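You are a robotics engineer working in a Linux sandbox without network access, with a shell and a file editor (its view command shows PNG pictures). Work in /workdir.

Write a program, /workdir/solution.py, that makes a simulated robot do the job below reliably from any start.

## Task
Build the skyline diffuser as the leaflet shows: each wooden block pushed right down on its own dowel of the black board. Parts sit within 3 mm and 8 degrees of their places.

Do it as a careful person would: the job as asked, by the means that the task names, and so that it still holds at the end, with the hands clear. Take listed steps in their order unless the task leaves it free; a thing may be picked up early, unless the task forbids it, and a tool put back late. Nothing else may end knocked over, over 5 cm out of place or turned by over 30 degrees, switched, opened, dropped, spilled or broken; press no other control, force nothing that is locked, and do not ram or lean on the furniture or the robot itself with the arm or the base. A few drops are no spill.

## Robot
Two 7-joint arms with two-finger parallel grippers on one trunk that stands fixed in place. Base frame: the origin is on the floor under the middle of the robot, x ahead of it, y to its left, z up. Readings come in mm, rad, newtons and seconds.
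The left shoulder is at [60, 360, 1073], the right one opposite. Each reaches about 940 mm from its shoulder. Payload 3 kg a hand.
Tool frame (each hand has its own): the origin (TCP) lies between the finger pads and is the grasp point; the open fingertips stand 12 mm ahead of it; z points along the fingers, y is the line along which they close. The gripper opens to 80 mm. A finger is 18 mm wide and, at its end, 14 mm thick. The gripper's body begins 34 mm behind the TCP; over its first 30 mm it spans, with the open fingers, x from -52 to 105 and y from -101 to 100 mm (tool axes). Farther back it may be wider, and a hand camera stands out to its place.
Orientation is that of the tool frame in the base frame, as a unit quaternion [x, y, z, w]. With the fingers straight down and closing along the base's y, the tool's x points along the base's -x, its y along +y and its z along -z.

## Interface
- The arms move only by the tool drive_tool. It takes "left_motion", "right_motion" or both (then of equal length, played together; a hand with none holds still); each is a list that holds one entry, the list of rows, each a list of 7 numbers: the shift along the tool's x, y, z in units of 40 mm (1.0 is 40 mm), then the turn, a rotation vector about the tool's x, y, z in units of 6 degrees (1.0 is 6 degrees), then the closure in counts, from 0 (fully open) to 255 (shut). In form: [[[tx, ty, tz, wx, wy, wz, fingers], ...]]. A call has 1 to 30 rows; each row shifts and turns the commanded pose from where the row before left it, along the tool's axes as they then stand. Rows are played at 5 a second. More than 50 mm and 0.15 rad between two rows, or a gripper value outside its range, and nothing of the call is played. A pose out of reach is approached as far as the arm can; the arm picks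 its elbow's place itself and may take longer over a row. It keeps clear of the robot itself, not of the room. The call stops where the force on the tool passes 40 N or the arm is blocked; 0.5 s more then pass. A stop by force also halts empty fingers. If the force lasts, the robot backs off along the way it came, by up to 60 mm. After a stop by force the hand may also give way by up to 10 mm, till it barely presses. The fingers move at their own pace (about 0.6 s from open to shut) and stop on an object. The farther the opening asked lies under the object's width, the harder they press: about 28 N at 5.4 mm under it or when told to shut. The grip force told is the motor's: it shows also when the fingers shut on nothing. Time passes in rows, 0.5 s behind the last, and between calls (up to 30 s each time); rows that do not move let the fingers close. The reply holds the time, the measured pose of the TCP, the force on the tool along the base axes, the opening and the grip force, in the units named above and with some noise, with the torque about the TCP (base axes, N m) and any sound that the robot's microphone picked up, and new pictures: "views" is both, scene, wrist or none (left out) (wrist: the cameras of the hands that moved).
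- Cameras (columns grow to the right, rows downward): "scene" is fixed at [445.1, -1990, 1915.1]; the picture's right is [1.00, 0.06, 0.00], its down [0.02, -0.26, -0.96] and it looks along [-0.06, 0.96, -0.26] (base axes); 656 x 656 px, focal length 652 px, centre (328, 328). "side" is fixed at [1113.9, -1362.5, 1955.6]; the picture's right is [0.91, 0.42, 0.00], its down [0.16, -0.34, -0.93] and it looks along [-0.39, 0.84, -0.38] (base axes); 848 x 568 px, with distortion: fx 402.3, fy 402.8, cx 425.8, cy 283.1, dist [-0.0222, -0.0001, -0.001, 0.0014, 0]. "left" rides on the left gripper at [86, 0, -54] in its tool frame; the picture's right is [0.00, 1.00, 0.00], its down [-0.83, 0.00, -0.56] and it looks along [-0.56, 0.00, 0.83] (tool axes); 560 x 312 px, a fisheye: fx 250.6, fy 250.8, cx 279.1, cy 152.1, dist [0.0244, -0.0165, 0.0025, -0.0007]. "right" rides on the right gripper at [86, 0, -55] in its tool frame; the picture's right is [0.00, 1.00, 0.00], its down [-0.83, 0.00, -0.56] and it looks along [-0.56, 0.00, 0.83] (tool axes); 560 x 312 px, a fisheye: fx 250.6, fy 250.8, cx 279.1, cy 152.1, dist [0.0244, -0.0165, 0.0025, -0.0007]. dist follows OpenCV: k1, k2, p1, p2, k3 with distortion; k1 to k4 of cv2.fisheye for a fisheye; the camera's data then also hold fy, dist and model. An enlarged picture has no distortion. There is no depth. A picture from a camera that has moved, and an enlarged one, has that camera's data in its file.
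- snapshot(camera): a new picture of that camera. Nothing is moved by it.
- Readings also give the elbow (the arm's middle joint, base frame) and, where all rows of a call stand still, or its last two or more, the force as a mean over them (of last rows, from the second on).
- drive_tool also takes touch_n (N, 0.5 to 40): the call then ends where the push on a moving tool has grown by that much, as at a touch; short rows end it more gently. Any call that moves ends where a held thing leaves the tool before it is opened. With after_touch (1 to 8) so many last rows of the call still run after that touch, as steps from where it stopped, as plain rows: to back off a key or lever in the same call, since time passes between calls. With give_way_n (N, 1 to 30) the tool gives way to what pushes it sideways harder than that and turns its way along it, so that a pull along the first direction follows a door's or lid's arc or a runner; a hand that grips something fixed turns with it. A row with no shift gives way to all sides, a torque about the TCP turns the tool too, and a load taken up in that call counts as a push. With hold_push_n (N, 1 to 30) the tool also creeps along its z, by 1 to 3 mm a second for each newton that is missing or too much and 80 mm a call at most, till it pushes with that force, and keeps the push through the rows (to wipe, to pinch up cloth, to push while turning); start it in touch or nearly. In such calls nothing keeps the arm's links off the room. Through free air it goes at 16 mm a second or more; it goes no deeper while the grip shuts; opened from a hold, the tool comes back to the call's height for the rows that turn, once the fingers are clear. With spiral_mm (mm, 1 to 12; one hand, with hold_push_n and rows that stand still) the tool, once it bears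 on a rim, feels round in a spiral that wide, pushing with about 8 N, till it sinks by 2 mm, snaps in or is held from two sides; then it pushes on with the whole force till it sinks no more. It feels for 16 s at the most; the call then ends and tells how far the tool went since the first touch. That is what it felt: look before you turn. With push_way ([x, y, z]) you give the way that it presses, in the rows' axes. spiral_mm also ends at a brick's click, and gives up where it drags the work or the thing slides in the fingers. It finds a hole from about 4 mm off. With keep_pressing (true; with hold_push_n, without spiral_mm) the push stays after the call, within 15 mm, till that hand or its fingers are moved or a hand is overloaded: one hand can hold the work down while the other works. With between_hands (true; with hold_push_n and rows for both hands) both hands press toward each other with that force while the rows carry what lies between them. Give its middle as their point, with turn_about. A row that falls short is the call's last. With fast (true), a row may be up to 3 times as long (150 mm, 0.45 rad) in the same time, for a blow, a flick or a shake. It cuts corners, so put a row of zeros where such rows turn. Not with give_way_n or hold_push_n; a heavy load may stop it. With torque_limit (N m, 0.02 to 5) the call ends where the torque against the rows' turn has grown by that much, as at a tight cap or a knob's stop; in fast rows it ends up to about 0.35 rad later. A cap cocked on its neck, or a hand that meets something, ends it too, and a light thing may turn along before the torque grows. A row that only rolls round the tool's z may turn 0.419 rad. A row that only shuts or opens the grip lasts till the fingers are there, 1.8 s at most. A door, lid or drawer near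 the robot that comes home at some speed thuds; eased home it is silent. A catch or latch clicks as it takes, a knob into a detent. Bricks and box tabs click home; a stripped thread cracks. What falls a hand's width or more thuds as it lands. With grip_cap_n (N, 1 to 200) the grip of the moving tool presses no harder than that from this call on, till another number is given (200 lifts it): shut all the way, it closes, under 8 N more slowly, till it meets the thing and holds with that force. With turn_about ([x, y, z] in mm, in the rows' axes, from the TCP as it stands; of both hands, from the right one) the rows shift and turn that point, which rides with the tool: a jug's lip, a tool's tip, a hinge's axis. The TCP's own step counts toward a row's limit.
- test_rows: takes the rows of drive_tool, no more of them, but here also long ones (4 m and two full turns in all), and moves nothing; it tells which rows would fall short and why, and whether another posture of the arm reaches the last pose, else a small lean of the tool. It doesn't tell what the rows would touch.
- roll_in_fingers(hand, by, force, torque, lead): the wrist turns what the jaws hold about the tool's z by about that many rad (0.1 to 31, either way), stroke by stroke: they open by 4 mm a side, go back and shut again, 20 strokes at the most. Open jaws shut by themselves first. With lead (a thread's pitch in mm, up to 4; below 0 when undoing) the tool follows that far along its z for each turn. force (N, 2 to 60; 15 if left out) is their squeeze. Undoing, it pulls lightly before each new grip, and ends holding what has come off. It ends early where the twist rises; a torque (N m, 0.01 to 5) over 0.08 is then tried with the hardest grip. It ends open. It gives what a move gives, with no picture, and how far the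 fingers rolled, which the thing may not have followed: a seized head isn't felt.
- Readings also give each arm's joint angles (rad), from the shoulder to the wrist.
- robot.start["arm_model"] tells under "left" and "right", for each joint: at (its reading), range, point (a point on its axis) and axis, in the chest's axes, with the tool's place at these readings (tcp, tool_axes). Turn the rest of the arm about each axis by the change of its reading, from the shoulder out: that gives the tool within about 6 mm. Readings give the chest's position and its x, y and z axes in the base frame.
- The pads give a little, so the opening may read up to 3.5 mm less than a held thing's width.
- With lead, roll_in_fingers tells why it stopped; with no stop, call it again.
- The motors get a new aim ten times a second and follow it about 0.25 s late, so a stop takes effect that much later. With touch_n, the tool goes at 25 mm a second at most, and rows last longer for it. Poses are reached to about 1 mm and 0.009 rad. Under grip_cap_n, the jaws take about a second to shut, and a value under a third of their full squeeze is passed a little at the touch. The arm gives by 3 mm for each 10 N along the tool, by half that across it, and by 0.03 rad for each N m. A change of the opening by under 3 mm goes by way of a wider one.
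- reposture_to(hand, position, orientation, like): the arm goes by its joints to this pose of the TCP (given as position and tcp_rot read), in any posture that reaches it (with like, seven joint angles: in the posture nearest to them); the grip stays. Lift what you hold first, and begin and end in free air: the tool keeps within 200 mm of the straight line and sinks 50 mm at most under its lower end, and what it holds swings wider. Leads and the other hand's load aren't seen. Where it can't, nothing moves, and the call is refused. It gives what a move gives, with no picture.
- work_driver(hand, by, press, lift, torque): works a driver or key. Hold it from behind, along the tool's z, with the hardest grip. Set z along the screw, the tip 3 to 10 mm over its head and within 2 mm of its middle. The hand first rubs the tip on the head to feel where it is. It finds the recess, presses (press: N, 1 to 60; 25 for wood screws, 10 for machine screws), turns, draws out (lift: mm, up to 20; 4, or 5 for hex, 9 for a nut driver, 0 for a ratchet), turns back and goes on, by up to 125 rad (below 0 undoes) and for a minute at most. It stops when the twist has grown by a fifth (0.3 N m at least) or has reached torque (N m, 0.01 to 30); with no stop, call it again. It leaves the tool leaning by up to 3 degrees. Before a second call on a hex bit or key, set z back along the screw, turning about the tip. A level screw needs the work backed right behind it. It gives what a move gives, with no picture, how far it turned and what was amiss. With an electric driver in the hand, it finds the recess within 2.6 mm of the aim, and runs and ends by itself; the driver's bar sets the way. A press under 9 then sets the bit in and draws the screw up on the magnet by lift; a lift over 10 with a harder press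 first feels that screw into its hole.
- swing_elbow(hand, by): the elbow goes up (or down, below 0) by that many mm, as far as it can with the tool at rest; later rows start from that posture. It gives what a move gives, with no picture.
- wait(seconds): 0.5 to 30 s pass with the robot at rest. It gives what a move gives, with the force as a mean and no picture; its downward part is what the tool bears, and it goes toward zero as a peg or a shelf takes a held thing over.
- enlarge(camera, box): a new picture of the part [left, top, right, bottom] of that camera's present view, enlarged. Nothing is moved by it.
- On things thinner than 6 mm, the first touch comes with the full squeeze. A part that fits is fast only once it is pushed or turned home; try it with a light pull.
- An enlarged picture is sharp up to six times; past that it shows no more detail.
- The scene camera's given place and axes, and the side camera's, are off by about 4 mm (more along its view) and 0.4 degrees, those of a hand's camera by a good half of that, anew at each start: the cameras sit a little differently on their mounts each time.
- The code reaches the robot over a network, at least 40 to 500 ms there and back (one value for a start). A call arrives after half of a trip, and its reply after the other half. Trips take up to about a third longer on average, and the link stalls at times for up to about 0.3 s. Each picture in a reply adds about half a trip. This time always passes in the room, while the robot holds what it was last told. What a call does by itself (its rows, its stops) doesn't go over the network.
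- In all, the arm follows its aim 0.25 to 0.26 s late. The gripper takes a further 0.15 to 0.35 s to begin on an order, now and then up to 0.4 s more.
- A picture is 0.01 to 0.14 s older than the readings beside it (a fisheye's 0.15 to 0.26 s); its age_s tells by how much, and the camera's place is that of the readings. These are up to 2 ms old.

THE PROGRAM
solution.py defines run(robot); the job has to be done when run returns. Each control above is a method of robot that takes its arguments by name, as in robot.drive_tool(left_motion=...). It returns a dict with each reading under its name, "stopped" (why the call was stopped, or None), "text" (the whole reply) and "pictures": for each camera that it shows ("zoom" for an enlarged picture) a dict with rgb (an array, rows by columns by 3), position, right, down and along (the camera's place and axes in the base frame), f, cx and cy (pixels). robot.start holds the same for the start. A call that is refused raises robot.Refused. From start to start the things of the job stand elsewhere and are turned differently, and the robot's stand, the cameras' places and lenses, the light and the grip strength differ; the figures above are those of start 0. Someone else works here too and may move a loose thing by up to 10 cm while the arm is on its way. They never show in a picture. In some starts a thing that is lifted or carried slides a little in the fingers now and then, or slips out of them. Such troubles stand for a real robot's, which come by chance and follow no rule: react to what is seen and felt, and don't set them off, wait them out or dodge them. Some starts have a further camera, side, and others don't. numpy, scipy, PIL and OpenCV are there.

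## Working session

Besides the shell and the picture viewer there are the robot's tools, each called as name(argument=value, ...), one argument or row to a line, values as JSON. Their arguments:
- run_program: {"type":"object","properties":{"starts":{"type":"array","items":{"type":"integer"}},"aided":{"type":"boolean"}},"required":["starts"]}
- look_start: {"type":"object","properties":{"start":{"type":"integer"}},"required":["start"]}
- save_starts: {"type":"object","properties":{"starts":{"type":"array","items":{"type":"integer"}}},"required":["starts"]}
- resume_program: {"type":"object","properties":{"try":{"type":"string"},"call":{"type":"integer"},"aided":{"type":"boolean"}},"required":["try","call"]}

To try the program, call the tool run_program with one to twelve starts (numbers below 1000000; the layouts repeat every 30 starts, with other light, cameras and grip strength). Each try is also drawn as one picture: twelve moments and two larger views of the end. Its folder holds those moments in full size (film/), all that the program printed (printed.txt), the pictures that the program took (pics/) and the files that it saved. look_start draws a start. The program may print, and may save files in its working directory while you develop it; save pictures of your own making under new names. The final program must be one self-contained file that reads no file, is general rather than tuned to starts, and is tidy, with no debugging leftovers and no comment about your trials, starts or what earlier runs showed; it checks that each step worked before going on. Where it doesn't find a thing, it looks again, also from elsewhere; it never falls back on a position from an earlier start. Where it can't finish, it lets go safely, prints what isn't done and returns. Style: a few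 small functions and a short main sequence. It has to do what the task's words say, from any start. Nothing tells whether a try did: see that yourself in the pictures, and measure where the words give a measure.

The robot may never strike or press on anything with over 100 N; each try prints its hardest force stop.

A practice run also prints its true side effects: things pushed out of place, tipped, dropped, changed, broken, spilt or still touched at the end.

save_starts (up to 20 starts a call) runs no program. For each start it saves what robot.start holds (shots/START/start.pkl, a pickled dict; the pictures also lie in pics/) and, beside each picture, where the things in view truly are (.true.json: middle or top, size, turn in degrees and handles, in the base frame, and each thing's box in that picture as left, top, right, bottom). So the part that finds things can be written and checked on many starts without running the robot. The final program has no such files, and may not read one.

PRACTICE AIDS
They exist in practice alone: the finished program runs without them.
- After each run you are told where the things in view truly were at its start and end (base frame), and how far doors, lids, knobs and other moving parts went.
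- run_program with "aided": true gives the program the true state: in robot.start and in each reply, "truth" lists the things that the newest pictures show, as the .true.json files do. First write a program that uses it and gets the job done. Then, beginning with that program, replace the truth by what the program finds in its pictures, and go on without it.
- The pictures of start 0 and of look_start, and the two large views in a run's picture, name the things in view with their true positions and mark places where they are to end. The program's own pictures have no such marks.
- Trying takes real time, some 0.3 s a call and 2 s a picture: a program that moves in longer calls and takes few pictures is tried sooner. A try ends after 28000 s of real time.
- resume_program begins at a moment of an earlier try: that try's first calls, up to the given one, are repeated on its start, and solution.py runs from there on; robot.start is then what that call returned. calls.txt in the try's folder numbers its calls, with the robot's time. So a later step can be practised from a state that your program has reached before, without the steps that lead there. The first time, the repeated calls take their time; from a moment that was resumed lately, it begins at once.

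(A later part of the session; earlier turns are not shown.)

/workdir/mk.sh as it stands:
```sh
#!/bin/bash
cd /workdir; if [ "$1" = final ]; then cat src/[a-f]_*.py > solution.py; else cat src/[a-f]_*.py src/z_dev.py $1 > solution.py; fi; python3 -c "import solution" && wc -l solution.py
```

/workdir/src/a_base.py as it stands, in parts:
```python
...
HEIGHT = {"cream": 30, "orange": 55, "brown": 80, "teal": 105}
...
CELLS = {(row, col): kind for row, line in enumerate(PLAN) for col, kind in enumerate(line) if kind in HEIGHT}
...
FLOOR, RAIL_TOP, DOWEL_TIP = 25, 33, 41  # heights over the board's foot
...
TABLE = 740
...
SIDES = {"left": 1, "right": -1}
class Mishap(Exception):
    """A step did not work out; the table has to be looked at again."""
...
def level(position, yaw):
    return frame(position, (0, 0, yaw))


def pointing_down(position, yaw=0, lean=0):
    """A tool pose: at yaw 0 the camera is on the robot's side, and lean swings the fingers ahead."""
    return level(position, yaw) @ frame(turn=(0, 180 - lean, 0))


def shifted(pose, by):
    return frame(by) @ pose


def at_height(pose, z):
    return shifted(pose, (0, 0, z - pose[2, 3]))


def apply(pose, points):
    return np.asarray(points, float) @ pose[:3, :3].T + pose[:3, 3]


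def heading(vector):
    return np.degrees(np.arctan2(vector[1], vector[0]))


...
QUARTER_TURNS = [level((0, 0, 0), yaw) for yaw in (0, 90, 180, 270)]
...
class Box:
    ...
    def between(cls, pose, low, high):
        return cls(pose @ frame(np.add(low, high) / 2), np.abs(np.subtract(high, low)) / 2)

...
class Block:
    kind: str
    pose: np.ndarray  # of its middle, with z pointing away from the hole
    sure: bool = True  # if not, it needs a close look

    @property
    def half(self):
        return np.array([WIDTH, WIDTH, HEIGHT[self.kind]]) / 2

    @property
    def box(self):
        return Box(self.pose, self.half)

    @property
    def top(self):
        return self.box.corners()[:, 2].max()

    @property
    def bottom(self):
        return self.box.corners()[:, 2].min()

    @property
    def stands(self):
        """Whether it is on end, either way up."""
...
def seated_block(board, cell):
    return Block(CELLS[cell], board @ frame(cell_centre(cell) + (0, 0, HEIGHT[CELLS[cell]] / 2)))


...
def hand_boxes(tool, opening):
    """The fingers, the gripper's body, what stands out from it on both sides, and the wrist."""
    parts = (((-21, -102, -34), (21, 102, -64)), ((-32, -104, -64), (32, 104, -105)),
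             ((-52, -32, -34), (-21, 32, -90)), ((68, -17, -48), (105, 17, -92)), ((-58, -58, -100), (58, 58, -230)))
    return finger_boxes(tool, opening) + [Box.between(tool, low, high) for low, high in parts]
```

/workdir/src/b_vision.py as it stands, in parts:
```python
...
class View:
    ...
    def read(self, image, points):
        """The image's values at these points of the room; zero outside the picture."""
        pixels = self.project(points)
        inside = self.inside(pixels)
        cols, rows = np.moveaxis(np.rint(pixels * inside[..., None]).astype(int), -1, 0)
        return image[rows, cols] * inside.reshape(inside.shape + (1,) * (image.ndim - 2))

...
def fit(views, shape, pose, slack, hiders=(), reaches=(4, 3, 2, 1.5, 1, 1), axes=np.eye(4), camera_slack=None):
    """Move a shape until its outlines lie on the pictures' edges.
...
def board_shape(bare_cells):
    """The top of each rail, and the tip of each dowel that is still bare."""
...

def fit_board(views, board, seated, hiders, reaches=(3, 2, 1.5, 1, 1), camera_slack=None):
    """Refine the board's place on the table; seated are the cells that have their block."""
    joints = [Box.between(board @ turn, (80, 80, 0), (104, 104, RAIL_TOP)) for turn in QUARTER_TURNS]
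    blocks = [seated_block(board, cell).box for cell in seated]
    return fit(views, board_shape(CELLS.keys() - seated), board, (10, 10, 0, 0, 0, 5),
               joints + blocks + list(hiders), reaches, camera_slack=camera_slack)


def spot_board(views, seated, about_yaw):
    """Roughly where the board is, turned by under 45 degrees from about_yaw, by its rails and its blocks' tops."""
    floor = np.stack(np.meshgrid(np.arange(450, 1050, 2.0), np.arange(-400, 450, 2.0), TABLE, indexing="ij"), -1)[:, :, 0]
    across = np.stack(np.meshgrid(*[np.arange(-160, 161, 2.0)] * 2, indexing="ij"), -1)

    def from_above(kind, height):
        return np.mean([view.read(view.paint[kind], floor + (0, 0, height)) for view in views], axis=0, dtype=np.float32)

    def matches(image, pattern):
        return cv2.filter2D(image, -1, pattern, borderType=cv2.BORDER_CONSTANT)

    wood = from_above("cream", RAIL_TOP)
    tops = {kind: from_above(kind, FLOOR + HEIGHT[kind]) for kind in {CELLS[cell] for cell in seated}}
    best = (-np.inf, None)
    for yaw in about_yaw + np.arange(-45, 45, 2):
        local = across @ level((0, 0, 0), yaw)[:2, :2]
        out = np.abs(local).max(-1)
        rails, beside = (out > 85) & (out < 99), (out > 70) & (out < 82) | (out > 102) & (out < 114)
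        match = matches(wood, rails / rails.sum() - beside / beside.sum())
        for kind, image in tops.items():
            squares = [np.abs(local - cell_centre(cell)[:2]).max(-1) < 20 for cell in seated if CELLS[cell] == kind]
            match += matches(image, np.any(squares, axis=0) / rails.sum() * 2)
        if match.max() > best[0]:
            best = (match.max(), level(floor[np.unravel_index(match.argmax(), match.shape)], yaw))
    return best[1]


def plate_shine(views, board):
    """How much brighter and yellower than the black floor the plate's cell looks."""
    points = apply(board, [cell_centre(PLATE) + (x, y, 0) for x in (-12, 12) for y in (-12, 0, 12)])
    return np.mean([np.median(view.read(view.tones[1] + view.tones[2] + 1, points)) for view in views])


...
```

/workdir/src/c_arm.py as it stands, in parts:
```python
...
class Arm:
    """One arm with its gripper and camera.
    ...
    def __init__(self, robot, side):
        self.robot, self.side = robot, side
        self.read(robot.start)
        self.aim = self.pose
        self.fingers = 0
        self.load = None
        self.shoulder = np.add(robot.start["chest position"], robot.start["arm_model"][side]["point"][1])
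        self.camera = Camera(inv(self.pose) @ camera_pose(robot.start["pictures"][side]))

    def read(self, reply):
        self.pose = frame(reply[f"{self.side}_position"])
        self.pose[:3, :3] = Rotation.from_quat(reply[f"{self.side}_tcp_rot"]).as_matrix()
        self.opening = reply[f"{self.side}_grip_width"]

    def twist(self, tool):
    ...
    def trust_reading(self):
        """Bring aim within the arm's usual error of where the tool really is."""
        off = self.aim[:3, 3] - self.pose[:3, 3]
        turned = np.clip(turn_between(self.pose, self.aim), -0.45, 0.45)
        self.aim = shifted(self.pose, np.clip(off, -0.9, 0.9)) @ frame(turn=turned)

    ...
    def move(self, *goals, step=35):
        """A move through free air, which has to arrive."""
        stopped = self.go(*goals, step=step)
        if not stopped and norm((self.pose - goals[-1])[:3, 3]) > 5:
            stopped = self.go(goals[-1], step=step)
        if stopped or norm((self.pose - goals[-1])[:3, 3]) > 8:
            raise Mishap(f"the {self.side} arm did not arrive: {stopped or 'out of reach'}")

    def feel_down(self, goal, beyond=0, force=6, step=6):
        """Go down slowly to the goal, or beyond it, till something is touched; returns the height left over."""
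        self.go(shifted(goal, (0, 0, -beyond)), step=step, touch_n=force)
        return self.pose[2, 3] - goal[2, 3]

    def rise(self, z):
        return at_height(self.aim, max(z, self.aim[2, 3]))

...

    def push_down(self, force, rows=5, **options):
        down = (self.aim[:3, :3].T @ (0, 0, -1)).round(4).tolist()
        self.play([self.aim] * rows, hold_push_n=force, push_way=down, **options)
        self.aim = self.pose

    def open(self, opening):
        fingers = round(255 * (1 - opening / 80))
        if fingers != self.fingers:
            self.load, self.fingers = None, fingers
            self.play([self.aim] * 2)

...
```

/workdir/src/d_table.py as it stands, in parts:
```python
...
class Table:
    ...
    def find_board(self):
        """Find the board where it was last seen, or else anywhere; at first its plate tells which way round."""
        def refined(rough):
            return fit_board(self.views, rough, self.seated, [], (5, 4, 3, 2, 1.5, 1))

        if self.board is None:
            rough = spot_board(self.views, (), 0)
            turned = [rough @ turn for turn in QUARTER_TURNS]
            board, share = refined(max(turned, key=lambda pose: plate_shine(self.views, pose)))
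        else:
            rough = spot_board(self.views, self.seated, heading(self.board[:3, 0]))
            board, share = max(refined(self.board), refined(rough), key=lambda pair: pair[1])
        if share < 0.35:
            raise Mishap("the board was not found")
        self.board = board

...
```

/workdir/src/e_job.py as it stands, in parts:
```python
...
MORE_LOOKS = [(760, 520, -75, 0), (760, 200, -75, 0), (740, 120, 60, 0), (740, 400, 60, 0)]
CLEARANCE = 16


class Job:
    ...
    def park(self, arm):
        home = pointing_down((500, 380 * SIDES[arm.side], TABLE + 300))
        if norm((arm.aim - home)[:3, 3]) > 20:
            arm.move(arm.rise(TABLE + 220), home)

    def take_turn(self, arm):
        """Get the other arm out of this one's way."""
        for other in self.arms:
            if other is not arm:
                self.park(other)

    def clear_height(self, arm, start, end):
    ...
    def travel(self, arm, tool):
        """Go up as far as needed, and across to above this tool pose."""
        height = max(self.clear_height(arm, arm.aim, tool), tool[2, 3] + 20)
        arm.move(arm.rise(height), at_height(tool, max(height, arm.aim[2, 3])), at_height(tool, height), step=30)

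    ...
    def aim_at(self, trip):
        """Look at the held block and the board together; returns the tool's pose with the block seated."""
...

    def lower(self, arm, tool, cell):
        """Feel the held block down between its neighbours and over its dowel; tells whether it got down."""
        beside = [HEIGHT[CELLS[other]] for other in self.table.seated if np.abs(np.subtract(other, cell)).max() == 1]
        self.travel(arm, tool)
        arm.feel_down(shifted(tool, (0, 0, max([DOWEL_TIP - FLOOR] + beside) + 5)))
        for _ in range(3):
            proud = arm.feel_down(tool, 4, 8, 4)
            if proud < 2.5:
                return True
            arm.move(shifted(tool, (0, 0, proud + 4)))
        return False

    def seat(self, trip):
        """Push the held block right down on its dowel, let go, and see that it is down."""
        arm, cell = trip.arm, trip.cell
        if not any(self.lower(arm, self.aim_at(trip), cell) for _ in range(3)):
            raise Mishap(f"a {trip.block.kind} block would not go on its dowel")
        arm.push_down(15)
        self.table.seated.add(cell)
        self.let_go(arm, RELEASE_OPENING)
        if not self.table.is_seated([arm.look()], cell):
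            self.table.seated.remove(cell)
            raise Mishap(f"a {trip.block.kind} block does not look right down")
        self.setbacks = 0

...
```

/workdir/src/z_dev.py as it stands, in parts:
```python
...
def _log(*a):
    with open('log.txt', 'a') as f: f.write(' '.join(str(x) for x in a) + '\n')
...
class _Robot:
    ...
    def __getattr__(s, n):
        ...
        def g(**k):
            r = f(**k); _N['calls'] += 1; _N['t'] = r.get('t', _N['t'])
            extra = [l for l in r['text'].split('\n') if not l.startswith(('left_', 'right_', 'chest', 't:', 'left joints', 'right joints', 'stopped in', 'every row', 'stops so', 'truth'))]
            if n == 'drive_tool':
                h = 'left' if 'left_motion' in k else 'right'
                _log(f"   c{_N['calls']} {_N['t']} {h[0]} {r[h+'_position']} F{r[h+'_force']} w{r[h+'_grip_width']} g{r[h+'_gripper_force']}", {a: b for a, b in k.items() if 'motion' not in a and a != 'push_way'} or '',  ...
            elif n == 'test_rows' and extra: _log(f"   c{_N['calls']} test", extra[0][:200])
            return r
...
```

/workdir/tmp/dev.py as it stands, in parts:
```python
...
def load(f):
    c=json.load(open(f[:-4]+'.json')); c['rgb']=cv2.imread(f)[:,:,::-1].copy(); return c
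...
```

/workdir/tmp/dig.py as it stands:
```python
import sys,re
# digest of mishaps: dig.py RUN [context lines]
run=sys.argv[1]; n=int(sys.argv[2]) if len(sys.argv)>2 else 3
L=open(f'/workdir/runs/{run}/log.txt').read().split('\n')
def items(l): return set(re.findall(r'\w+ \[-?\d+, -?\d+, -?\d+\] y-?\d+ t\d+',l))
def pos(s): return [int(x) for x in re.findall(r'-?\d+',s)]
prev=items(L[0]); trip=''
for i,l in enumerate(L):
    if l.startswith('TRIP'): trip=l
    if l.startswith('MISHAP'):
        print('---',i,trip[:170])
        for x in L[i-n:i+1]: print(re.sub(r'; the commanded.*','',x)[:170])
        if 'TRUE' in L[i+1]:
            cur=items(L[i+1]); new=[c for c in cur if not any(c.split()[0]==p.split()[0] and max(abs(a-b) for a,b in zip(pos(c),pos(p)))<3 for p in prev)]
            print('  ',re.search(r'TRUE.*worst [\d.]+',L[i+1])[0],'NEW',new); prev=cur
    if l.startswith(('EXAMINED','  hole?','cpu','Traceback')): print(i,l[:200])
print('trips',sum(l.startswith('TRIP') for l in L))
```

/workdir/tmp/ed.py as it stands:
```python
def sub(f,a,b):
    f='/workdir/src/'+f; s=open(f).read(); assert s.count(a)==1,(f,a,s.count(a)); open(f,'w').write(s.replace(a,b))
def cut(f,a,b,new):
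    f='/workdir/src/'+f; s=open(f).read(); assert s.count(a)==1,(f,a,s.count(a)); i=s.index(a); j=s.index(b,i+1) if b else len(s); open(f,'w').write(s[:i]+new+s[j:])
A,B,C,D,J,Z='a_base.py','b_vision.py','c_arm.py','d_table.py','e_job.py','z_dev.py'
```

```bash
cd /workdir && python3 - <<'E'
exec(open('tmp/ed.py').read())
sub(A,"((-52, -32, -34), (-21, 32, -90))","((-55, -32, -34), (-21, 32, -90))")
cut(B,"def fit_board(","def spot_board(",'''def fit_board(views, board, seated, hiders, reaches=(4, 3, 3, 2, 1.5, 1, 1), camera_slack=None):
    """Refine the board's place, from a few starts since its edges lie close together; seated cells have their block."""
    joints = [Box.between(board @ turn, (80, 80, 0), (104, 104, RAIL_TOP)) for turn in QUARTER_TURNS]
    hiders = joints + [seated_block(board, cell).box for cell in seated] + hiders
    camera, correction, found = views[0].camera, views[0].camera.correction, []
    for offset in ((0, 0, 0), (3, 0, 0), (-3, 0, 0), (0, 3, 0), (0, -3, 0)):
        camera.correction = correction
        pose, share = fit(views, board_shape(CELLS.keys() - seated), shifted(board, offset), (10, 10, 0, 0, 0, 5),
                          hiders, reaches, camera_slack=camera_slack)
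        found.append((pose, share, camera.correction))
        if share > 0.96:
            break
    pose, share, camera.correction = max(found, key=lambda result: result[1])
    return pose, share


''')
sub(D,'''        def refined(rough):
            return fit_board(self.views, rough, self.seated, [], (5, 4, 3, 2, 1.5, 1))

        if self.board is None:
            rough = spot_board(self.views, (), 0)
            turned = [rough @ turn for turn in QUARTER_TURNS]
            board, share = refined(max(turned, key=lambda pose: plate_shine(self.views, pose)))
        else:
            rough = spot_board(self.views, self.seated, heading(self.board[:3, 0]))
            board, share = max(refined(self.board), refined(rough), key=lambda pair: pair[1])
''','''        if self.board is None:
            rough = spot_board(self.views, (), 0)
            guesses = [max((rough @ turn for turn in QUARTER_TURNS), key=lambda pose: plate_shine(self.views, pose))]
        else:
            guesses = [self.board, spot_board(self.views, self.seated, heading(self.board[:3, 0]))]
        board, share = max((fit_board(self.views, guess, self.seated, []) for guess in guesses), key=lambda pair: pair[1])
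''')
sub(C,'''        self.aim = self.pose
        self.fingers = 0
''','''        self.aim, self.first_joints = self.pose, self.joints
        self.fingers = 0
''')
sub(C,'''        self.opening = reply[f"{self.side}_grip_width"]
''','''        self.opening, self.joints = reply[f"{self.side}_grip_width"], list(reply[f"{self.side}_joint angles"])
''')
sub(C,'''    def push_down(''','''    @property
    def wound_up(self):
        """Whether the first and the third joint have turned far against each other."""
        return abs(self.joints[2]) > 1.5

    def unwind(self):
        self.read(self.robot.reposture_to(hand=self.side, position=self.aim[:3, 3].tolist(), like=self.first_joints,
                                          orientation=Rotation.from_matrix(self.aim[:3, :3]).as_quat().tolist()))
        self.trust_reading()

    def push_down(''')
sub(J,"home = pointing_down((500, 380 * SIDES[arm.side], TABLE + 300))","home = pointing_down((660, 490 * SIDES[arm.side], TABLE + 320))")
sub(J,'''        """Get the other arm out of this one's way."""
        for other in self.arms:
            if other is not arm:
                self.park(other)
''','''        """Get the other arm out of this one's way, and this one into a posture in which it reaches well."""
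        for other in self.arms:
            if other is not arm:
                self.park(other)
        if arm.wound_up:
            self.park(arm)
            arm.unwind()
''')
cut(J,"    def lower(","    def seat(",'''    def lower(self, arm, tool, cell, spread):
        """Feel the held block over its dowel, trying on a ring around the aim as well; tells whether it went on."""
        beside = [HEIGHT[CELLS[other]] for other in self.table.seated if np.abs(np.subtract(other, cell)).max() == 1]
        self.travel(arm, tool)
        arm.feel_down(shifted(tool, (0, 0, max([DOWEL_TIP - FLOOR] + beside) + 5)))
        ring = [apply(level((0, 0, 0), yaw), (spread, 0, 0)) for yaw in (180, 0, 60, 240, 120, 300)]
        proud = arm.feel_down(tool, 5, 8, 4)
        for nudge in ring if spread else ring[:1]:
            if proud > HALF_ON:
                arm.move(arm.rise(arm.pose[2, 3] + 4), at_height(shifted(tool, nudge), arm.pose[2, 3] + 4))
                proud = arm.feel_down(shifted(tool, nudge), 5, 8, 4)
        return proud <= HALF_ON

''')
sub(J,"if not any(self.lower(arm, self.aim_at(trip), cell) for _ in range(3)):","if not any(self.lower(arm, self.aim_at(trip), cell, spread) for spread in (0, 2, 3.5)):")
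sub(J,"CLEARANCE = 16\n","CLEARANCE = 16\nHALF_ON = 7  # a block that stands no prouder than this has its dowel in its hole\n")
sub(Z,'''g{r[h+'_gripper_force']}",''','''g{r[h+'_gripper_force']} j{np.round(r[h+'_joint angles'][:3],1)}",''')
sub(Z,"            elif n == 'test_rows'","            elif n == 'reposture_to': _log('REPOSTURE', r[k['hand'] + '_position'], r[k['hand'] + '_joint angles'], r['stopped'], extra)\n            elif n == 'test_rows'")
E
cat > tmp/x_post.py <<'E'

def run(robot):
    R=_Robot(robot); j=Job(R); a=j.arms[0]
    j.park(j.arms[1]); j.park(a); print(a.joints, a.pose[:3,3])
    good=a.first_joints
    a.first_joints=[2.7,-a.joints[1],-2.7]+a.joints[3:]; a.unwind(); print('flipped',a.joints,a.pose[:3,3],a.wound_up)
    a.first_joints=good
    j.take_turn(a); print('back',a.joints,a.pose[:3,3])
    for p in ((735,90),(660,490),(620,-100),(660,490)):
        a.move(pointing_down((*p,TABLE+300))); print(a.joints,a.pose[:3,3])
E
./mk.sh tmp/x_post.py
```

```text
1407 solution.py
```

run_program(
  starts=[3],
  aided=true,
)

```text
start 3: the program ran to its end; ended at 33 s after 8 calls; force stops 0; side effects: none; picture: runs/014_start3/film.png
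truly, at the start (base frame, mm): dowel board middle [814.0, 9.0, 760.0], turned -83.0 degrees; cream block middle [773.0, 190.0, 760.0], turned -91.0 degrees; cream block middle [773.0, -167.0, 760.0], turned -90.0 degrees; cream block middle [776.0, 334.0, 760.0], turned -91.0 degrees; cream block middle [773.0, -311.0, 760.0], turned -90.0 degrees; orange block middle [773.0, -239.0, 772.0], turned -90.0 degrees; orange block middle [774.0, 262.0, 772.0], turned -91.0 degrees; orange block middle [773.0, -383.0, 772.0], turned -90.0 degrees; brown block middle [777.0, 406.0, 785.0], turned -91.0 degrees; brown block middle [847.0, 188.0, 785.0], turned -91.0 degrees; brown block middle [847.0, -167.0, 785.0], turned -90.0 degrees; brown block middle [850.0, 332.0, 785.0], turned -91.0 degrees; teal block middle [847.0, -311.0, 797.0], turned -90.0 degrees; teal block middle [847.0, -239.0, 797.0], turned -90.0 degrees; teal block middle [848.0, 260.0, 797.0], turned -91.0 degrees; teal block middle [847.0, -383.0, 797.0], turned -90.0 degrees
truly, at the end (base frame, mm): dowel board middle [814.0, 9.0, 760.0], turned -83.0 degrees; cream block middle [773.0, 190.0, 760.0], turned -91.0 degrees; cream block middle [773.0, -167.0, 760.0], turned -90.0 degrees; cream block middle [776.0, 334.0, 760.0], turned -91.0 degrees; cream block middle [773.0, -311.0, 760.0], turned -90.0 degrees; orange block middle [773.0, -239.0, 772.0], turned -90.0 degrees; orange block middle [774.0, 262.0, 772.0], turned -91.0 degrees; orange block middle [773.0, -383.0, 772.0], turned -90.0 degrees; brown block middle [777.0, 406.0, 785.0], turned -91.0 degrees; brown block middle [847.0, 188.0, 785.0], turned -91.0 degrees; brown block middle [847.0, -167.0, 785.0], turned -90.0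 degrees; brown block middle [850.0, 332.0, 785.0], turned -91.0 degrees; teal block middle [847.0, -311.0, 797.0], turned -90.0 degrees; teal block middle [847.0, -239.0, 797.0], turned -90.0 degrees; teal block middle [848.0, 260.0, 797.0], turned -91.0 degrees; teal block middle [847.0, -383.0, 797.0], turned -90.0 degrees
[-0.101, 0.211, -0.122, 1.826, 0.03, 1.108, -0.234] [ 660.7  490.7 1059.5]
flipped [2.471, -0.23, -2.648, 1.829, -0.117, 1.11, -0.134] [ 659.6  489.8 1060.3] True
back [-0.225, 0.206, 0.012, 1.829, -0.007, 1.105, -0.211] [ 660.2  490.6 1059.9]
[0.248, 0.611, 0.19, 1.279, -0.119, 1.264, 0.438] [ 733.5   89.5 1039.6]
[-0.211, 0.225, -0.002, 1.854, -0.003, 1.061, -0.213] [ 661.1  490.4 1040.9]
[0.45, 0.618, 0.335, 1.3, -0.204, 1.257, 0.791] [ 618.2 -100.1 1036.1]
[-0.227, 0.218, 0.014, 1.857, -0.005, 1.066, -0.211] [ 658.9  490.6 1043. ]
```

```bash
cd /workdir && cat > tmp/x_drop.py <<'E'

# practice hook: let a carried block fall now and then
_play = Arm.play
_D = dict(rng=None, n=0)
def _dropping(arm, poses, **options):
    if _D['rng'] is None: _D['rng'] = np.random.default_rng(int(abs(arm.robot.start['left_position'][0]) * 10) + SEED)
    rng = _D['rng']
    if arm.load and len(poses) > 3 and options.get('touch_n', 6) == 6 and 'hold_push_n' not in options and _D['n'] < 4 and rng.random() < P_DROP:
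        k = int(rng.integers(max(1, len(poses) // 3), len(poses)))
        _D['n'] += 1
        poses = (poses + [poses[-1]] * 2)[:min(k + 2, 30)]
        if options: poses = poses[:k] + [poses[k - 1]] * 2
        rows = arm.rows(poses)
        for row in rows[k:]: row[6] = 90
        _log('FORCED DROP', arm.load.kind, 'at', (poses[k - 1] @ arm.load.pose)[:3, 3])
        arm.read(arm.robot.drive_tool(**{f'{arm.side}_motion': [rows]})); arm.aim = poses[-1]
        arm.fingers = 90; arm.load = None; arm.robot.wait(seconds=1)
        raise Mishap('a block was let fall')
    return _play(arm, poses, **options)
Arm.play = _dropping
SEED, P_DROP = 0, 0.08
E
./mk.sh tmp/x_drop.py
```

```text
1418 solution.py
```

run_program(
  starts=[4,6,7,9,10,11,16],
  aided=true,
)

```text
start 4: the program ran to its end; ended at 944 s after 387 calls; force stops 0; side effects: none; picture: runs/015_start4/film.png
truly, at the start (base frame, mm): dowel board middle [819.0, -5.0, 760.0], turned -88.0 degrees; cream block middle [773.0, 187.0, 760.0], turned -90.0 degrees; cream block middle [770.0, -185.0, 760.0], turned -89.0 degrees; cream block middle [773.0, 331.0, 760.0], turned -90.0 degrees; cream block middle [773.0, -329.0, 760.0], turned -89.0 degrees; orange block middle [771.0, -257.0, 772.0], turned -89.0 degrees; orange block middle [773.0, 259.0, 772.0], turned -90.0 degrees; orange block middle [774.0, -401.0, 772.0], turned -89.0 degrees; brown block middle [669.0, 360.0, 780.0], turned -44.0 degrees; brown block middle [847.0, 187.0, 785.0], turned -90.0 degrees; brown block middle [844.0, -183.0, 785.0], turned -89.0 degrees; brown block middle [847.0, 331.0, 785.0], turned -90.0 degrees; teal block middle [847.0, -327.0, 797.0], turned -89.0 degrees; teal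 block middle [845.0, -255.0, 797.0], turned -89.0 degrees; teal block middle [847.0, 259.0, 797.0], turned -90.0 degrees; teal block middle [848.0, -399.0, 797.0], turned -89.0 degrees
truly, at the end (base frame, mm): dowel board middle [665.0, -8.0, 760.0], turned -88.0 degrees; cream block middle [644.0, 12.0, 780.0], turned -87.0 degrees; cream block middle [604.0, -30.0, 780.0], turned -88.0 degrees; cream block middle [685.0, 55.0, 780.0], turned -88.0 degrees; cream block middle [723.0, -76.0, 792.0], turned -89.0 degrees; orange block middle [771.0, -257.0, 772.0], turned -89.0 degrees; orange block middle [773.0, 259.0, 772.0], turned -90.0 degrees; orange block middle [774.0, -401.0, 772.0], turned -89.0 degrees; brown block middle [669.0, 360.0, 780.0], turned -44.0 degrees; brown block middle [847.0, 187.0, 785.0], turned -90.0 degrees; brown block middle [844.0, -183.0, 785.0], turned -89.0 degrees; brown block middle [847.0, 331.0, 785.0], turned -90.0 degrees; teal block middle [847.0, -327.0, 797.0], turned -89.0 degrees; teal block middle [845.0, -255.0, 797.0], turned -89.0 degrees; teal block middle [847.0, 259.0, 797.0], turned -90.0 degrees; teal block middle [848.0, -399.0, 797.0], turned -89.0 degrees
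Looking again, since the hand met something beside the block.
Looking again, since a block was let fall.
Looking again, since no way was found to handle a cream block.
Looking again, since no way was found to handle a cream block.
Looking again, since no way was found to handle a cream block.
Looking again, since no way was found to handle a cream block.
Looking again, since no way was found to handle a cream block.
Not done; blocks that are not on their dowels: 1 cream, 3 orange, 4 brown, 4 teal
END (3, 1.4, 1838)

start 6: the program ran to its end; ended at 1598 s after 723 calls; force stops 0; side effects: none; picture: runs/015_start6/film.png
truly, at the start (base frame, mm): dowel board middle [805.0, 79.0, 760.0], turned -90.0 degrees; cream block middle [773.0, 237.0, 760.0], turned -90.0 degrees; cream block middle [773.0, -117.0, 760.0], turned -90.0 degrees; cream block middle [773.0, 381.0, 760.0], turned -90.0 degrees; cream block middle [773.0, -261.0, 760.0], turned -90.0 degrees; orange block middle [773.0, -189.0, 772.0], turned -90.0 degrees; orange block middle [773.0, 309.0, 772.0], turned -90.0 degrees; orange block middle [773.0, -333.0, 772.0], turned -90.0 degrees; brown block middle [773.0, 453.0, 785.0], turned -90.0 degrees; brown block middle [847.0, 237.0, 785.0], turned -90.0 degrees; brown block middle [847.0, -117.0, 785.0], turned -90.0 degrees; brown block middle [847.0, 381.0, 785.0], turned -90.0 degrees; teal block middle [847.0, -261.0, 797.0], turned -90.0 degrees; teal block middle [847.0, -189.0, 797.0], turned -90.0 degrees; teal block middle [847.0, 309.0, 797.0], turned -90.0 degrees; teal block middle [847.0, -333.0, 797.0], turned -90.0 degrees
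truly, at the end (base frame, mm): dowel board middle [665.0, 81.0, 760.0], turned -90.0 degrees; cream block middle [645.0, 102.0, 780.0], turned -89.0 degrees; cream block middle [603.0, 61.0, 780.0], turned 180.0 degrees; cream block middle [686.0, 143.0, 780.0], turned 0.0 degrees; cream block middle [728.0, 19.0, 780.0], turned -90.0 degrees; orange block middle [728.0, 60.0, 792.0], turned 0.0 degrees; orange block middle [686.0, 102.0, 792.0], turned -89.0 degrees; orange block middle [644.0, 19.0, 792.0], turned -1.0 degrees; brown block middle [645.0, 144.0, 805.0], turned -90.0 degrees; brown block middle [686.0, 61.0, 805.0], turned -90.0 degrees; brown block middle [603.0, 19.0, 805.0], turned -88.0 degrees; brown block middle [728.0, 102.0, 805.0], turned 180.0 degrees; teal block middle [644.0, 61.0, 817.0], turned -90.0 degrees; teal block middle [603.0, 102.0, 817.0], turned -89.0 degrees; teal block middle [728.0, 144.0, 817.0], turned -180.0 degrees; teal block middle [686.0, 19.0, 817.0], turned 0.0 degrees
Looking again, since a block was let fall.
Looking again, since a block was let fall.
Looking again, since a block slipped out of the fingers.
Looking again, since a block was let fall.
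Looking again, since a block was let fall.
Looking again, since a block slipped out of the fingers.
Looking again, since the brown block is not between the fingers.
All blocks are down on their dowels.
END (15, 1.2, 2931)

start 7: the program ran to its end; ended at 1040 s after 484 calls; force stops 0; side effects: none; picture: runs/015_start7/film.png
truly, at the start (base frame, mm): dowel board middle [763.0, 18.0, 760.0], turned -90.0 degrees; cream block middle [773.0, 187.0, 760.0], turned -90.0 degrees; cream block middle [773.0, -167.0, 760.0], turned -90.0 degrees; cream block middle [773.0, 331.0, 760.0], turned -90.0 degrees; cream block middle [773.0, -311.0, 760.0], turned -90.0 degrees; orange block middle [773.0, -239.0, 772.0], turned -90.0 degrees; orange block middle [773.0, 259.0, 772.0], turned -90.0 degrees; orange block middle [773.0, -383.0, 772.0], turned -90.0 degrees; brown block middle [642.0, 313.0, 780.0], turned 138.0 degrees; brown block middle [847.0, 187.0, 785.0], turned -90.0 degrees; brown block middle [847.0, -167.0, 785.0], turned -90.0 degrees; brown block middle [847.0, 331.0, 785.0], turned -90.0 degrees; teal block middle [847.0, -311.0, 797.0], turned -90.0 degrees; teal block middle [847.0, -239.0, 797.0], turned -90.0 degrees; teal block middle [847.0, 259.0, 797.0], turned -90.0 degrees; teal block middle [847.0, -383.0, 797.0], turned -90.0 degrees
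truly, at the end (base frame, mm): dowel board middle [664.0, 19.0, 760.0], turned -89.0 degrees; cream block middle [643.0, 40.0, 780.0], turned -89.0 degrees; cream block middle [602.0, -2.0, 780.0], turned 2.0 degrees; cream block middle [684.0, 82.0, 780.0], turned -90.0 degrees; cream block middle [726.0, -42.0, 780.0], turned -90.0 degrees; orange block middle [684.0, 41.0, 792.0], turned -90.0 degrees; orange block middle [726.0, -1.0, 792.0], turned -179.0 degrees; orange block middle [644.0, -43.0, 792.0], turned -89.0 degrees; brown block middle [726.0, 41.0, 805.0], turned -179.0 degrees; brown block middle [685.0, -1.0, 805.0], turned -89.0 degrees; brown block middle [602.0, -44.0, 805.0], turned -90.0 degrees; brown block middle [642.0, 81.0, 805.0], turned -180.0 degrees; teal block middle [643.0, -2.0, 817.0], turned -89.0 degrees; teal block middle [601.0, 39.0, 817.0], turned -90.0 degrees; teal block middle [725.0, 82.0, 817.0], turned -179.0 degrees; teal block middle [685.0, -43.0, 817.0], turned 1.0 degrees
Looking again, since a block was let fall.
Looking again, since a block was let fall.
All blocks are down on their dowels.
END (15, 1.3, 2113)

start 9: the program ran to its end; ended at 1231 s after 474 calls; force stops 0; side effects: none; picture: runs/015_start9/film.png
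truly, at the start (base frame, mm): dowel board middle [791.0, -2.0, 760.0], turned -93.0 degrees; cream block middle [773.0, 187.0, 760.0], turned -90.0 degrees; cream block middle [773.0, -167.0, 760.0], turned -90.0 degrees; cream block middle [773.0, 331.0, 760.0], turned -90.0 degrees; cream block middle [773.0, -311.0, 760.0], turned -90.0 degrees; orange block middle [773.0, -239.0, 772.0], turned -90.0 degrees; orange block middle [773.0, 259.0, 772.0], turned -90.0 degrees; orange block middle [773.0, -383.0, 772.0], turned -90.0 degrees; brown block middle [783.0, 398.0, 785.0], turned 163.0 degrees; brown block middle [847.0, 187.0, 785.0], turned -90.0 degrees; brown block middle [847.0, -167.0, 785.0], turned -90.0 degrees; brown block middle [847.0, 331.0, 785.0], turned -90.0 degrees; teal block middle [847.0, -311.0, 797.0], turned -90.0 degrees; teal block middle [847.0, -239.0, 797.0], turned -90.0 degrees; teal block middle [847.0, 259.0, 797.0], turned -90.0 degrees; teal block middle [847.0, -383.0, 797.0], turned -90.0 degrees
truly, at the end (base frame, mm): dowel board middle [665.0, -5.0, 760.0], turned -93.0 degrees; cream block middle [646.0, 17.0, 780.0], turned -3.0 degrees; cream block middle [588.0, -25.0, 791.0], turned -90.0 degrees; cream block middle [690.0, 56.0, 780.0], turned -92.0 degrees; cream block middle [724.0, -71.0, 780.0], turned -93.0 degrees; orange block middle [773.0, -239.0, 772.0], turned -90.0 degrees; orange block middle [773.0, 259.0, 772.0], turned -90.0 degrees; orange block middle [773.0, -383.0, 772.0], turned -90.0 degrees; brown block middle [769.0, 506.0, 780.0], turned -179.0 degrees; brown block middle [847.0, 187.0, 785.0], turned -90.0 degrees; brown block middle [847.0, -167.0, 785.0], turned -90.0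 degrees; brown block middle [847.0, 331.0, 785.0], turned -90.0 degrees; teal block middle [847.0, -311.0, 797.0], turned -90.0 degrees; teal block middle [847.0, -239.0, 797.0], turned -90.0 degrees; teal block middle [847.0, 259.0, 797.0], turned -90.0 degrees; teal block middle [847.0, -383.0, 797.0], turned -90.0 degrees
Looking again, since a block slipped out of the fingers.
Looking again, since a block was let fall.
Looking again, since a block was let fall.
Looking again, since a cream block was not found.
Looking again, since a cream block was not found.
Looking again, since a cream block was not found.
Looking again, since a cream block was not found.
Looking again, since a cream block was not found.
Looking again, since a cream block was not found.
Not done; blocks that are not on their dowels: 1 cream, 3 orange, 4 brown, 4 teal
END (3, 1.0, 2269)

start 10: the program ran to its end; ended at 1744 s after 739 calls; force stops 0; side effects: none; picture: runs/015_start10/film.png
truly, at the start (base frame, mm): dowel board middle [821.0, 21.0, 760.0], turned -87.0 degrees; cream block middle [773.0, 187.0, 760.0], turned -90.0 degrees; cream block middle [773.0, -167.0, 760.0], turned -90.0 degrees; cream block middle [773.0, 331.0, 760.0], turned -90.0 degrees; cream block middle [773.0, -311.0, 760.0], turned -90.0 degrees; orange block middle [773.0, -239.0, 772.0], turned -90.0 degrees; orange block middle [773.0, 259.0, 772.0], turned -90.0 degrees; orange block middle [773.0, -383.0, 772.0], turned -90.0 degrees; brown block middle [646.0, 347.0, 780.0], turned 96.0 degrees; brown block middle [847.0, 187.0, 785.0], turned -90.0 degrees; brown block middle [847.0, -167.0, 785.0], turned -90.0 degrees; brown block middle [847.0, 331.0, 785.0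], turned -90.0 degrees; teal block middle [847.0, -311.0, 797.0], turned -90.0 degrees; teal block middle [847.0, -239.0, 797.0], turned -90.0 degrees; teal block middle [847.0, 259.0, 797.0], turned -90.0 degrees; teal block middle [847.0, -383.0, 797.0], turned -90.0 degrees
truly, at the end (base frame, mm): dowel board middle [665.0, 21.0, 760.0], turned -86.0 degrees; cream block middle [643.0, 40.0, 780.0], turned -86.0 degrees; cream block middle [604.0, -4.0, 780.0], turned -86.0 degrees; cream block middle [682.0, 85.0, 780.0], turned -86.0 degrees; cream block middle [731.0, -37.0, 780.0], turned -85.0 degrees; orange block middle [729.0, 5.0, 792.0], turned 4.0 degrees; orange block middle [684.0, 43.0, 792.0], turned -86.0 degrees; orange block middle [649.0, -42.0, 792.0], turned 4.0 degrees; brown block middle [640.0, 82.0, 805.0], turned 94.0 degrees; brown block middle [687.0, 2.0, 805.0], turned -86.0 degrees; brown block middle [607.0, -45.0, 805.0], turned -86.0 degrees; brown block middle [726.0, 46.0, 805.0], turned -176.0 degrees; teal block middle [847.0, -311.0, 797.0], turned -90.0 degrees; teal block middle [847.0, -239.0, 797.0], turned -90.0 degrees; teal block middle [714.0, 193.0, 766.0], turned -179.0 degrees; teal block middle [847.0, -383.0, 797.0], turned -90.0 degrees
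Looking again, since a block was let fall.
Looking again, since a block was let fall.
Looking again, since a block was let fall.
Looking again, since a block was let fall.
Looking again, since the hand met something beside the block.
Looking again, since the hand met something beside the block.
Looking again, since the hand met something beside the block.
Looking again, since the hand met something beside the block.
Looking again, since the hand met something beside the block.
Not done; blocks that are not on their dowels: 4 teal
END (11, 0.8, 3232)

start 11: the program ran to its end; ended at 1291 s after 550 calls; force stops 0; side effects: none; picture: runs/015_start11/film.png
truly, at the start (base frame, mm): dowel board middle [844.0, 8.0, 760.0], turned -87.0 degrees; cream block middle [773.0, 187.0, 760.0], turned -90.0 degrees; cream block middle [768.0, -164.0, 760.0], turned -87.0 degrees; cream block middle [773.0, 331.0, 760.0], turned -90.0 degrees; cream block middle [774.0, -308.0, 760.0], turned -87.0 degrees; orange block middle [771.0, -236.0, 772.0], turned -87.0 degrees; orange block middle [773.0, 259.0, 772.0], turned -90.0 degrees; orange block middle [778.0, -379.0, 772.0], turned -87.0 degrees; brown block middle [773.0, 403.0, 785.0], turned -90.0 degrees; brown block middle [847.0, 187.0, 785.0], turned -90.0 degrees; brown block middle [842.0, -160.0, 785.0], turned -87.0 degrees; brown block middle [847.0, 331.0, 785.0], turned -90.0 degrees; teal block middle [848.0, -304.0, 797.0], turned -87.0 degrees; teal block middle [845.0, -232.0, 797.0], turned -87.0 degrees; teal block middle [847.0, 259.0, 797.0], turned -90.0 degrees; teal block middle [852.0, -376.0, 797.0], turned -87.0 degrees
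truly, at the end (base frame, mm): dowel board middle [664.0, 9.0, 760.0], turned -86.0 degrees; cream block middle [642.0, 28.0, 780.0], turned -87.0 degrees; cream block middle [603.0, -15.0, 780.0], turned -85.0 degrees; cream block middle [681.0, 73.0, 780.0], turned -85.0 degrees; cream block middle [730.0, -49.0, 780.0], turned -87.0 degrees; orange block middle [856.0, 0.0, 760.0], turned 93.0 degrees; orange block middle [727.0, -8.0, 792.0], turned -177.0 degrees; orange block middle [647.0, -54.0, 792.0], turned -177.0 degrees; brown block middle [768.0, 506.0, 780.0], turned -90.0 degrees; brown block middle [847.0, 187.0, 785.0], turned -90.0 degrees; brown block middle [842.0, -160.0, 785.0], turned -87.0 degrees; brown block middle [847.0, 331.0, 785.0], turned -90.0 degrees; teal block middle [848.0, -304.0, 797.0], turned -87.0 degrees; teal block middle [845.0, -232.0, 797.0], turned -87.0 degrees; teal block middle [847.0, 259.0, 797.0], turned -90.0 degrees; teal block middle [852.0, -376.0, 797.0], turned -87.0 degrees
Looking again, since a block was let fall.
Looking again, since a block was let fall.
Looking again, since a block was let fall.
Looking again, since a block was let fall.
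Looking again, since no way was found to handle a orange block.
Looking again, since no way was found to handle a orange block.
Looking again, since no way was found to handle a orange block.
Looking again, since no way was found to handle a orange block.
Looking again, since no way was found to handle a orange block.
Looking again, since no way was found to handle a orange block.
Not done; blocks that are not on their dowels: 1 orange, 4 brown, 4 teal
END (6, 1.1, 2342)

start 16: the program ran to its end; ended at 1208 s after 550 calls; force stops 0; side effects: none; picture: runs/015_start16/film.png
truly, at the start (base frame, mm): dowel board middle [802.0, 19.0, 760.0], turned -90.0 degrees; cream block middle [773.0, 187.0, 760.0], turned -90.0 degrees; cream block middle [773.0, -167.0, 760.0], turned -90.0 degrees; cream block middle [773.0, 331.0, 760.0], turned -90.0 degrees; cream block middle [773.0, -311.0, 760.0], turned -90.0 degrees; orange block middle [773.0, -239.0, 772.0], turned -90.0 degrees; orange block middle [773.0, 259.0, 772.0], turned -90.0 degrees; orange block middle [773.0, -383.0, 772.0], turned -90.0 degrees; brown block middle [677.0, 340.0, 780.0], turned 89.0 degrees; brown block middle [847.0, 187.0, 785.0], turned -90.0 degrees; brown block middle [847.0, -167.0, 785.0], turned -90.0 degrees; brown block middle [847.0, 331.0, 785.0], turned -90.0 degrees; teal block middle [847.0, -311.0, 797.0], turned -90.0 degrees; teal block middle [847.0, -239.0, 797.0], turned -90.0 degrees; teal block middle [847.0, 259.0, 797.0], turned -90.0 degrees; teal block middle [847.0, -383.0, 797.0], turned -90.0 degrees
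truly, at the end (base frame, mm): dowel board middle [664.0, 21.0, 760.0], turned -89.0 degrees; cream block middle [643.0, 42.0, 780.0], turned -90.0 degrees; cream block middle [602.0, 0.0, 780.0], turned -90.0 degrees; cream block middle [684.0, 84.0, 780.0], turned -89.0 degrees; cream block middle [727.0, -40.0, 780.0], turned -89.0 degrees; orange block middle [685.0, 43.0, 792.0], turned 180.0 degrees; orange block middle [727.0, 2.0, 792.0], turned 180.0 degrees; orange block middle [644.0, -41.0, 792.0], turned -90.0 degrees; brown block middle [726.0, 43.0, 805.0], turned 91.0 degrees; brown block middle [685.0, 1.0, 805.0], turned -90.0 degrees; brown block middle [603.0, -42.0, 805.0], turned -89.0 degrees; brown block middle [642.0, 83.0, 805.0], turned 180.0 degrees; teal block middle [685.0, -41.0, 817.0], turned -90.0 degrees; teal block middle [602.0, 41.0, 817.0], turned -89.0 degrees; teal block middle [726.0, 85.0, 817.0], turned -179.0 degrees; teal block middle [643.0, 1.0, 817.0], turned -90.0 degrees
Looking again, since a block was let fall.
Looking again, since a block was let fall.
Looking again, since a block was let fall.
All blocks are down on their dowels.
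END (15, 1.4, 2345)
```

```bash
cd /workdir && sed -i "s/if l.startswith(('EXAMINED','  hole?','cpu','Traceback'))/if l.startswith(('EXAMINED','REPOST','cpu','Traceback'))/; s/print('---',i,trip\[:170\])/print('---',i,re.sub(r' pick.*','',trip) if trip!=last else ''); last=trip/; s/trip=''/trip=last=''/; s/re.sub(r'; the commanded.\*','',x)\[:170\]/re.sub(r'; the commanded.*| j\\\\[[^]]*\\\\]|STOP stopped in','',x)[:150]/" tmp/dig.py; for s in 4 9 10 11; do echo == $s; python3 tmp/dig.py 015_start$s 0 | grep -v "^---.* $" | awk '!seen[$0]++' | cut -c1-175; done
```

```text
== 4
--- 152 TRIP left cream [772.7 331.7 760.4] y-0.2 t1.1 -> (1, 0) cost 34
MISHAP the hand met something beside the block
   TRUE board [665.0, -8.0] 2.0 seated 2 worst 1.0 NEW ['cream [786, 401, 760] y-92 t0']
201 EXAMINED brown [668.6 360.8 780.9] y45.8 t0.1 -> 13 ('brown', '[669.3 360.8 780.3] y46.3 t0.0', array([ 0., -0.,  1.]))
208 EXAMINED cream [785.4 401.8 760.4] y87.5 t0.7 -> 13 ('cream', '[785.8 401.2 760.5] y88.5 t0.3', array([ 0., -0.,  1.]))
--- 249 TRIP right cream [ 772.  -328.7  759.7] y1.7 t1.5 -> (0, 3) cost 36
MISHAP a block was let fall
   TRUE board [665.0, -8.0] 2.0 seated 3 worst 1.4 NEW ['cream [723, -76, 792] y-89 t29']
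302 EXAMINED cream [722.5 -76.  792. ] y-89.6 t28.7 -> 12 ('cream', '[721.9 -76.5 791.6] y-88.8 t29.2', array([-0.3, -0.4,  0.9]))
MISHAP no way was found to handle a cream block
   TRUE board [665.0, -8.0] 2.0 seated 3 worst 1.4 NEW []
457 cpu 313 peak MB 327
trips 5
== 9
--- 81 TRIP left cream [773.6 188.1 760.6] y-0.0 t1.3 -> (2, 1) cost 36
MISHAP a block slipped out of the fingers
   TRUE board [665.0, -5.0] -3.0 seated 0 worst 0.0 NEW ['cream [744, 124, 760] y-78 t18']
113 EXAMINED cream [746.2 121.4 755. ] y10.0 t0.8 -> 15 ('cream', '[745.4 124.7 760.4] y11.8 t17.2', array([ 0.1, -0.3,  1. ]))
--- 144 TRIP left cream [650.  224.6 755. ] y90.0 t0.0 -> (2, 1) cost 12
MISHAP a block was let fall
   TRUE board [665.0, -5.0] -3.0 seated 0 worst 0.0 NEW ['cream [644, 94, 787] y-2 t0']
194 EXAMINED cream [644.4  93.9 787.8] y-91.2 t0.5 -> 15 ('cream', '[645.1  93.9 787.1] y-91.1 t0.2', array([-0., -0.,  1.]))
--- 261 TRIP right cream [ 773.3 -166.6  760.8] y-0.8 t1.5 -> (3, 2) cost 37
   TRUE board [665.0, -5.0] -3.0 seated 1 worst 0.7 NEW ['cream [588, -25, 791] y-90 t61']
--- 371 TRIP left cream [774.8 330.6 760.6] y91.0 t1.4 -> (1, 0) cost 36
MISHAP a cream block was not found
   TRUE board [665.0, -5.0] -3.0 seated 3 worst 1.0 NEW ['brown [769, 506, 780] y-179 t0']
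   TRUE board [665.0, -5.0] -3.0 seated 3 worst 1.0 NEW []
581 cpu 438 peak MB 358
trips 9
== 10
100 EXAMINED brown [645.7 339.5 778.4] y-82.9 t11.7 -> 15 ('brown', '[646.6 348.2 780.4] y-84.6 t0.1', array([-0.,  0.,  1.]))
--- 263 TRIP right orange [ 680.1 -193.7  767.5] y90.0 t0.0 -> (0, 2) cost 6
MISHAP a block was let fall
   TRUE board [665.0, 21.0] 4.0 seated 4 worst 0.8 NEW ['brown [648, 226, 780] y179 t0', 'orange [674, -149, 767] y-63 t0', 'orange [770, 504, 767] y-91 t0']
292 EXAMINED orange [ 674.6 -148.5  768.7] y25.3 t0.3 -> 11 ('orange', '[ 673.1 -149.6  767.9] y-153.4 t0.3', array([0., 0., 1.]))
--- 328 TRIP right orange [ 771.  -382.9  774. ] y1.4 t1.4 -> (2, 3) cost 8
   TRUE board [665.0, 21.0] 4.0 seated 5 worst 0.8 NEW ['orange [675, -40, 797] y-79 t56']
378 EXAMINED orange [675.6 -40.  798.9] y-79.3 t56.0 -> 10 ('orange', '[674.4 -40.2 797.5] y10.2 t56.0', array([0.8, 0.2, 0.6]))
--- 391 TRIP right orange [674.4 -40.2 797.5] y10.2 t56.0 -> [ 680.  -195.   767.5] y-0.0 t0.0 cost 47
   TRUE board [665.0, 21.0] 4.0 seated 5 worst 0.8 NEW ['orange [599, -261, 760] y-5 t90']
437 EXAMINED orange [ 599.  -260.3  762.5] y-50.9 t89.8 -> 10 ('orange', '[ 598.6 -261.7  760.5] y-142.7 t89.9', array([-0.8,  0.6,  0. ]))
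463 REPOSTURE [659.5, -490.3, 1059.5] [-0.23, 0.206, 0.017, 1.831, -0.005, 1.105, -0.209] None []
--- 600 TRIP left teal [848.2 258.8 797.7] y89.3 t0.8 -> (0, 0) cost 9
   TRUE board [665.0, 21.0] 4.0 seated 11 worst 0.8 NEW ['teal [713, 194, 766] y-178 t90']
655 EXAMINED teal [713.8 194.6 766.3] y-177.7 t89.9 -> 4 ('teal', '[714.2 195.  765.3] y1.4 t89.6', array([-0.,  1., -0.]))
--- 663 TRIP left teal [714.2 195.  765.3] y1.4 t89.6 -> [680.  260.  792.5] y-120.0 t0.0 cost 65
MISHAP the hand met something beside the block
   TRUE board [665.0, 21.0] 4.0 seated 11 worst 0.8 NEW []
715 EXAMINED teal [713.9 195.  773.7] y138.1 t76.9 -> 4 ('teal', '[714.1 194.8 765.3] y1.9 t89.8', array([-0.,  1., -0.]))
--- 724 TRIP left teal [714.1 194.8 765.3] y1.9 t89.8 -> [680.  260.  792.5] y-120.0 t0.0 cost 62
770 EXAMINED teal [711.5 193.2 764.2] y89.9 t88.8 -> 4 ('teal', '[714.1 194.5 766. ] y2.0 t89.9', array([-0.,  1., -0.]))
--- 778 TRIP left teal [714.1 194.5 766. ] y2.0 t89.9 -> [680.  260.  792.5] y-120.0 t0.0 cost 62
824 EXAMINED teal [709.1 193.4 763.4] y4.8 t89.8 -> 4 ('teal', '[714.3 194.5 765. ] y-178.8 t89.6', array([-0.,  1., -0.]))
--- 832 TRIP left teal [714.3 194.5 765. ] y-178.8 t89.6 -> [680.  330.  792.5] y-180.0 t0.0 cost 63
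878 EXAMINED teal [710.  193.1 763.9] y13.3 t89.2 -> 4 ('teal', '[715.1 194.5 765. ] y1.6 t89.5', array([-0.,  1., -0.]))
--- 887 TRIP left teal [715.1 194.5 765. ] y1.6 t89.5 -> [680.  330.  792.5] y150.0 t0.0 cost 63
892 cpu 559 peak MB 301
trips 23
== 11
--- 194 TRIP right orange [ 772.3 -235.   773.8] y3.2 t0.5 -> (0, 2) cost 12
MISHAP a block was let fall
   TRUE board [664.0, 9.0] 4.0 seated 4 worst 1.1 NEW ['orange [742, -157, 776] y-55 t8', 'brown [768, 506, 780] y-90 t0']
223 EXAMINED orange [ 742.5 -156.2  777.1] y35.9 t6.5 -> 11 ('orange', '[ 742.1 -156.7  776.6] y35.2 t7.7', array([0.1, 0. , 1. ]))
--- 249 TRIP right orange [ 742.1 -156.7  776.6] y35.2 t7.7 -> (0, 2) cost 11
   TRUE board [664.0, 9.0] 4.0 seated 4 worst 1.1 NEW ['orange [856, 0, 760] y93 t90']
--- 329 TRIP right orange [ 779.9 -379.8  772.8] y2.5 t0.3 -> (2, 3) cost 8
   TRUE board [664.0, 9.0] 4.0 seated 5 worst 1.1 NEW ['orange [670, -209, 760] y-82 t90']
379 EXAMINED orange [ 670.3 -208.5  761.5] y174.2 t89.4 -> 10 ('orange', '[ 670.3 -208.7  760.3] y152.5 t89.8', array([-1. , -0.1,  0. ]))
389 EXAMINED orange [854.7  -0.1 761.6] y129.1 t89.9 -> 10 ('orange', '[855.9  -1.5 759.5] y-110.5 t89.8', array([-1. , -0.1,  0. ]))
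--- 412 TRIP right orange [ 670.3 -208.7  760.3] y152.5 t89.8 -> [ 680.  -300.   767.5] y120.0 t0.0 cost 57
   TRUE board [664.0, 9.0] 4.0 seated 5 worst 1.1 NEW ['orange [679, -300, 767] y-150 t0']
456 EXAMINED orange [ 679.  -298.5  768.5] y29.9 t0.4 -> 10 ('orange', '[ 679.2 -298.8  768. ] y-150.2 t0.1', array([-0., -0.,  1.]))
--- 480 TRIP right orange [ 679.2 -298.8  768. ] y-150.2 t0.1 -> (2, 3) cost 4
MISHAP no way was found to handle a orange block
   TRUE board [664.0, 9.0] 4.0 seated 6 worst 1.1 NEW []
656 cpu 288 peak MB 300
trips 11
```

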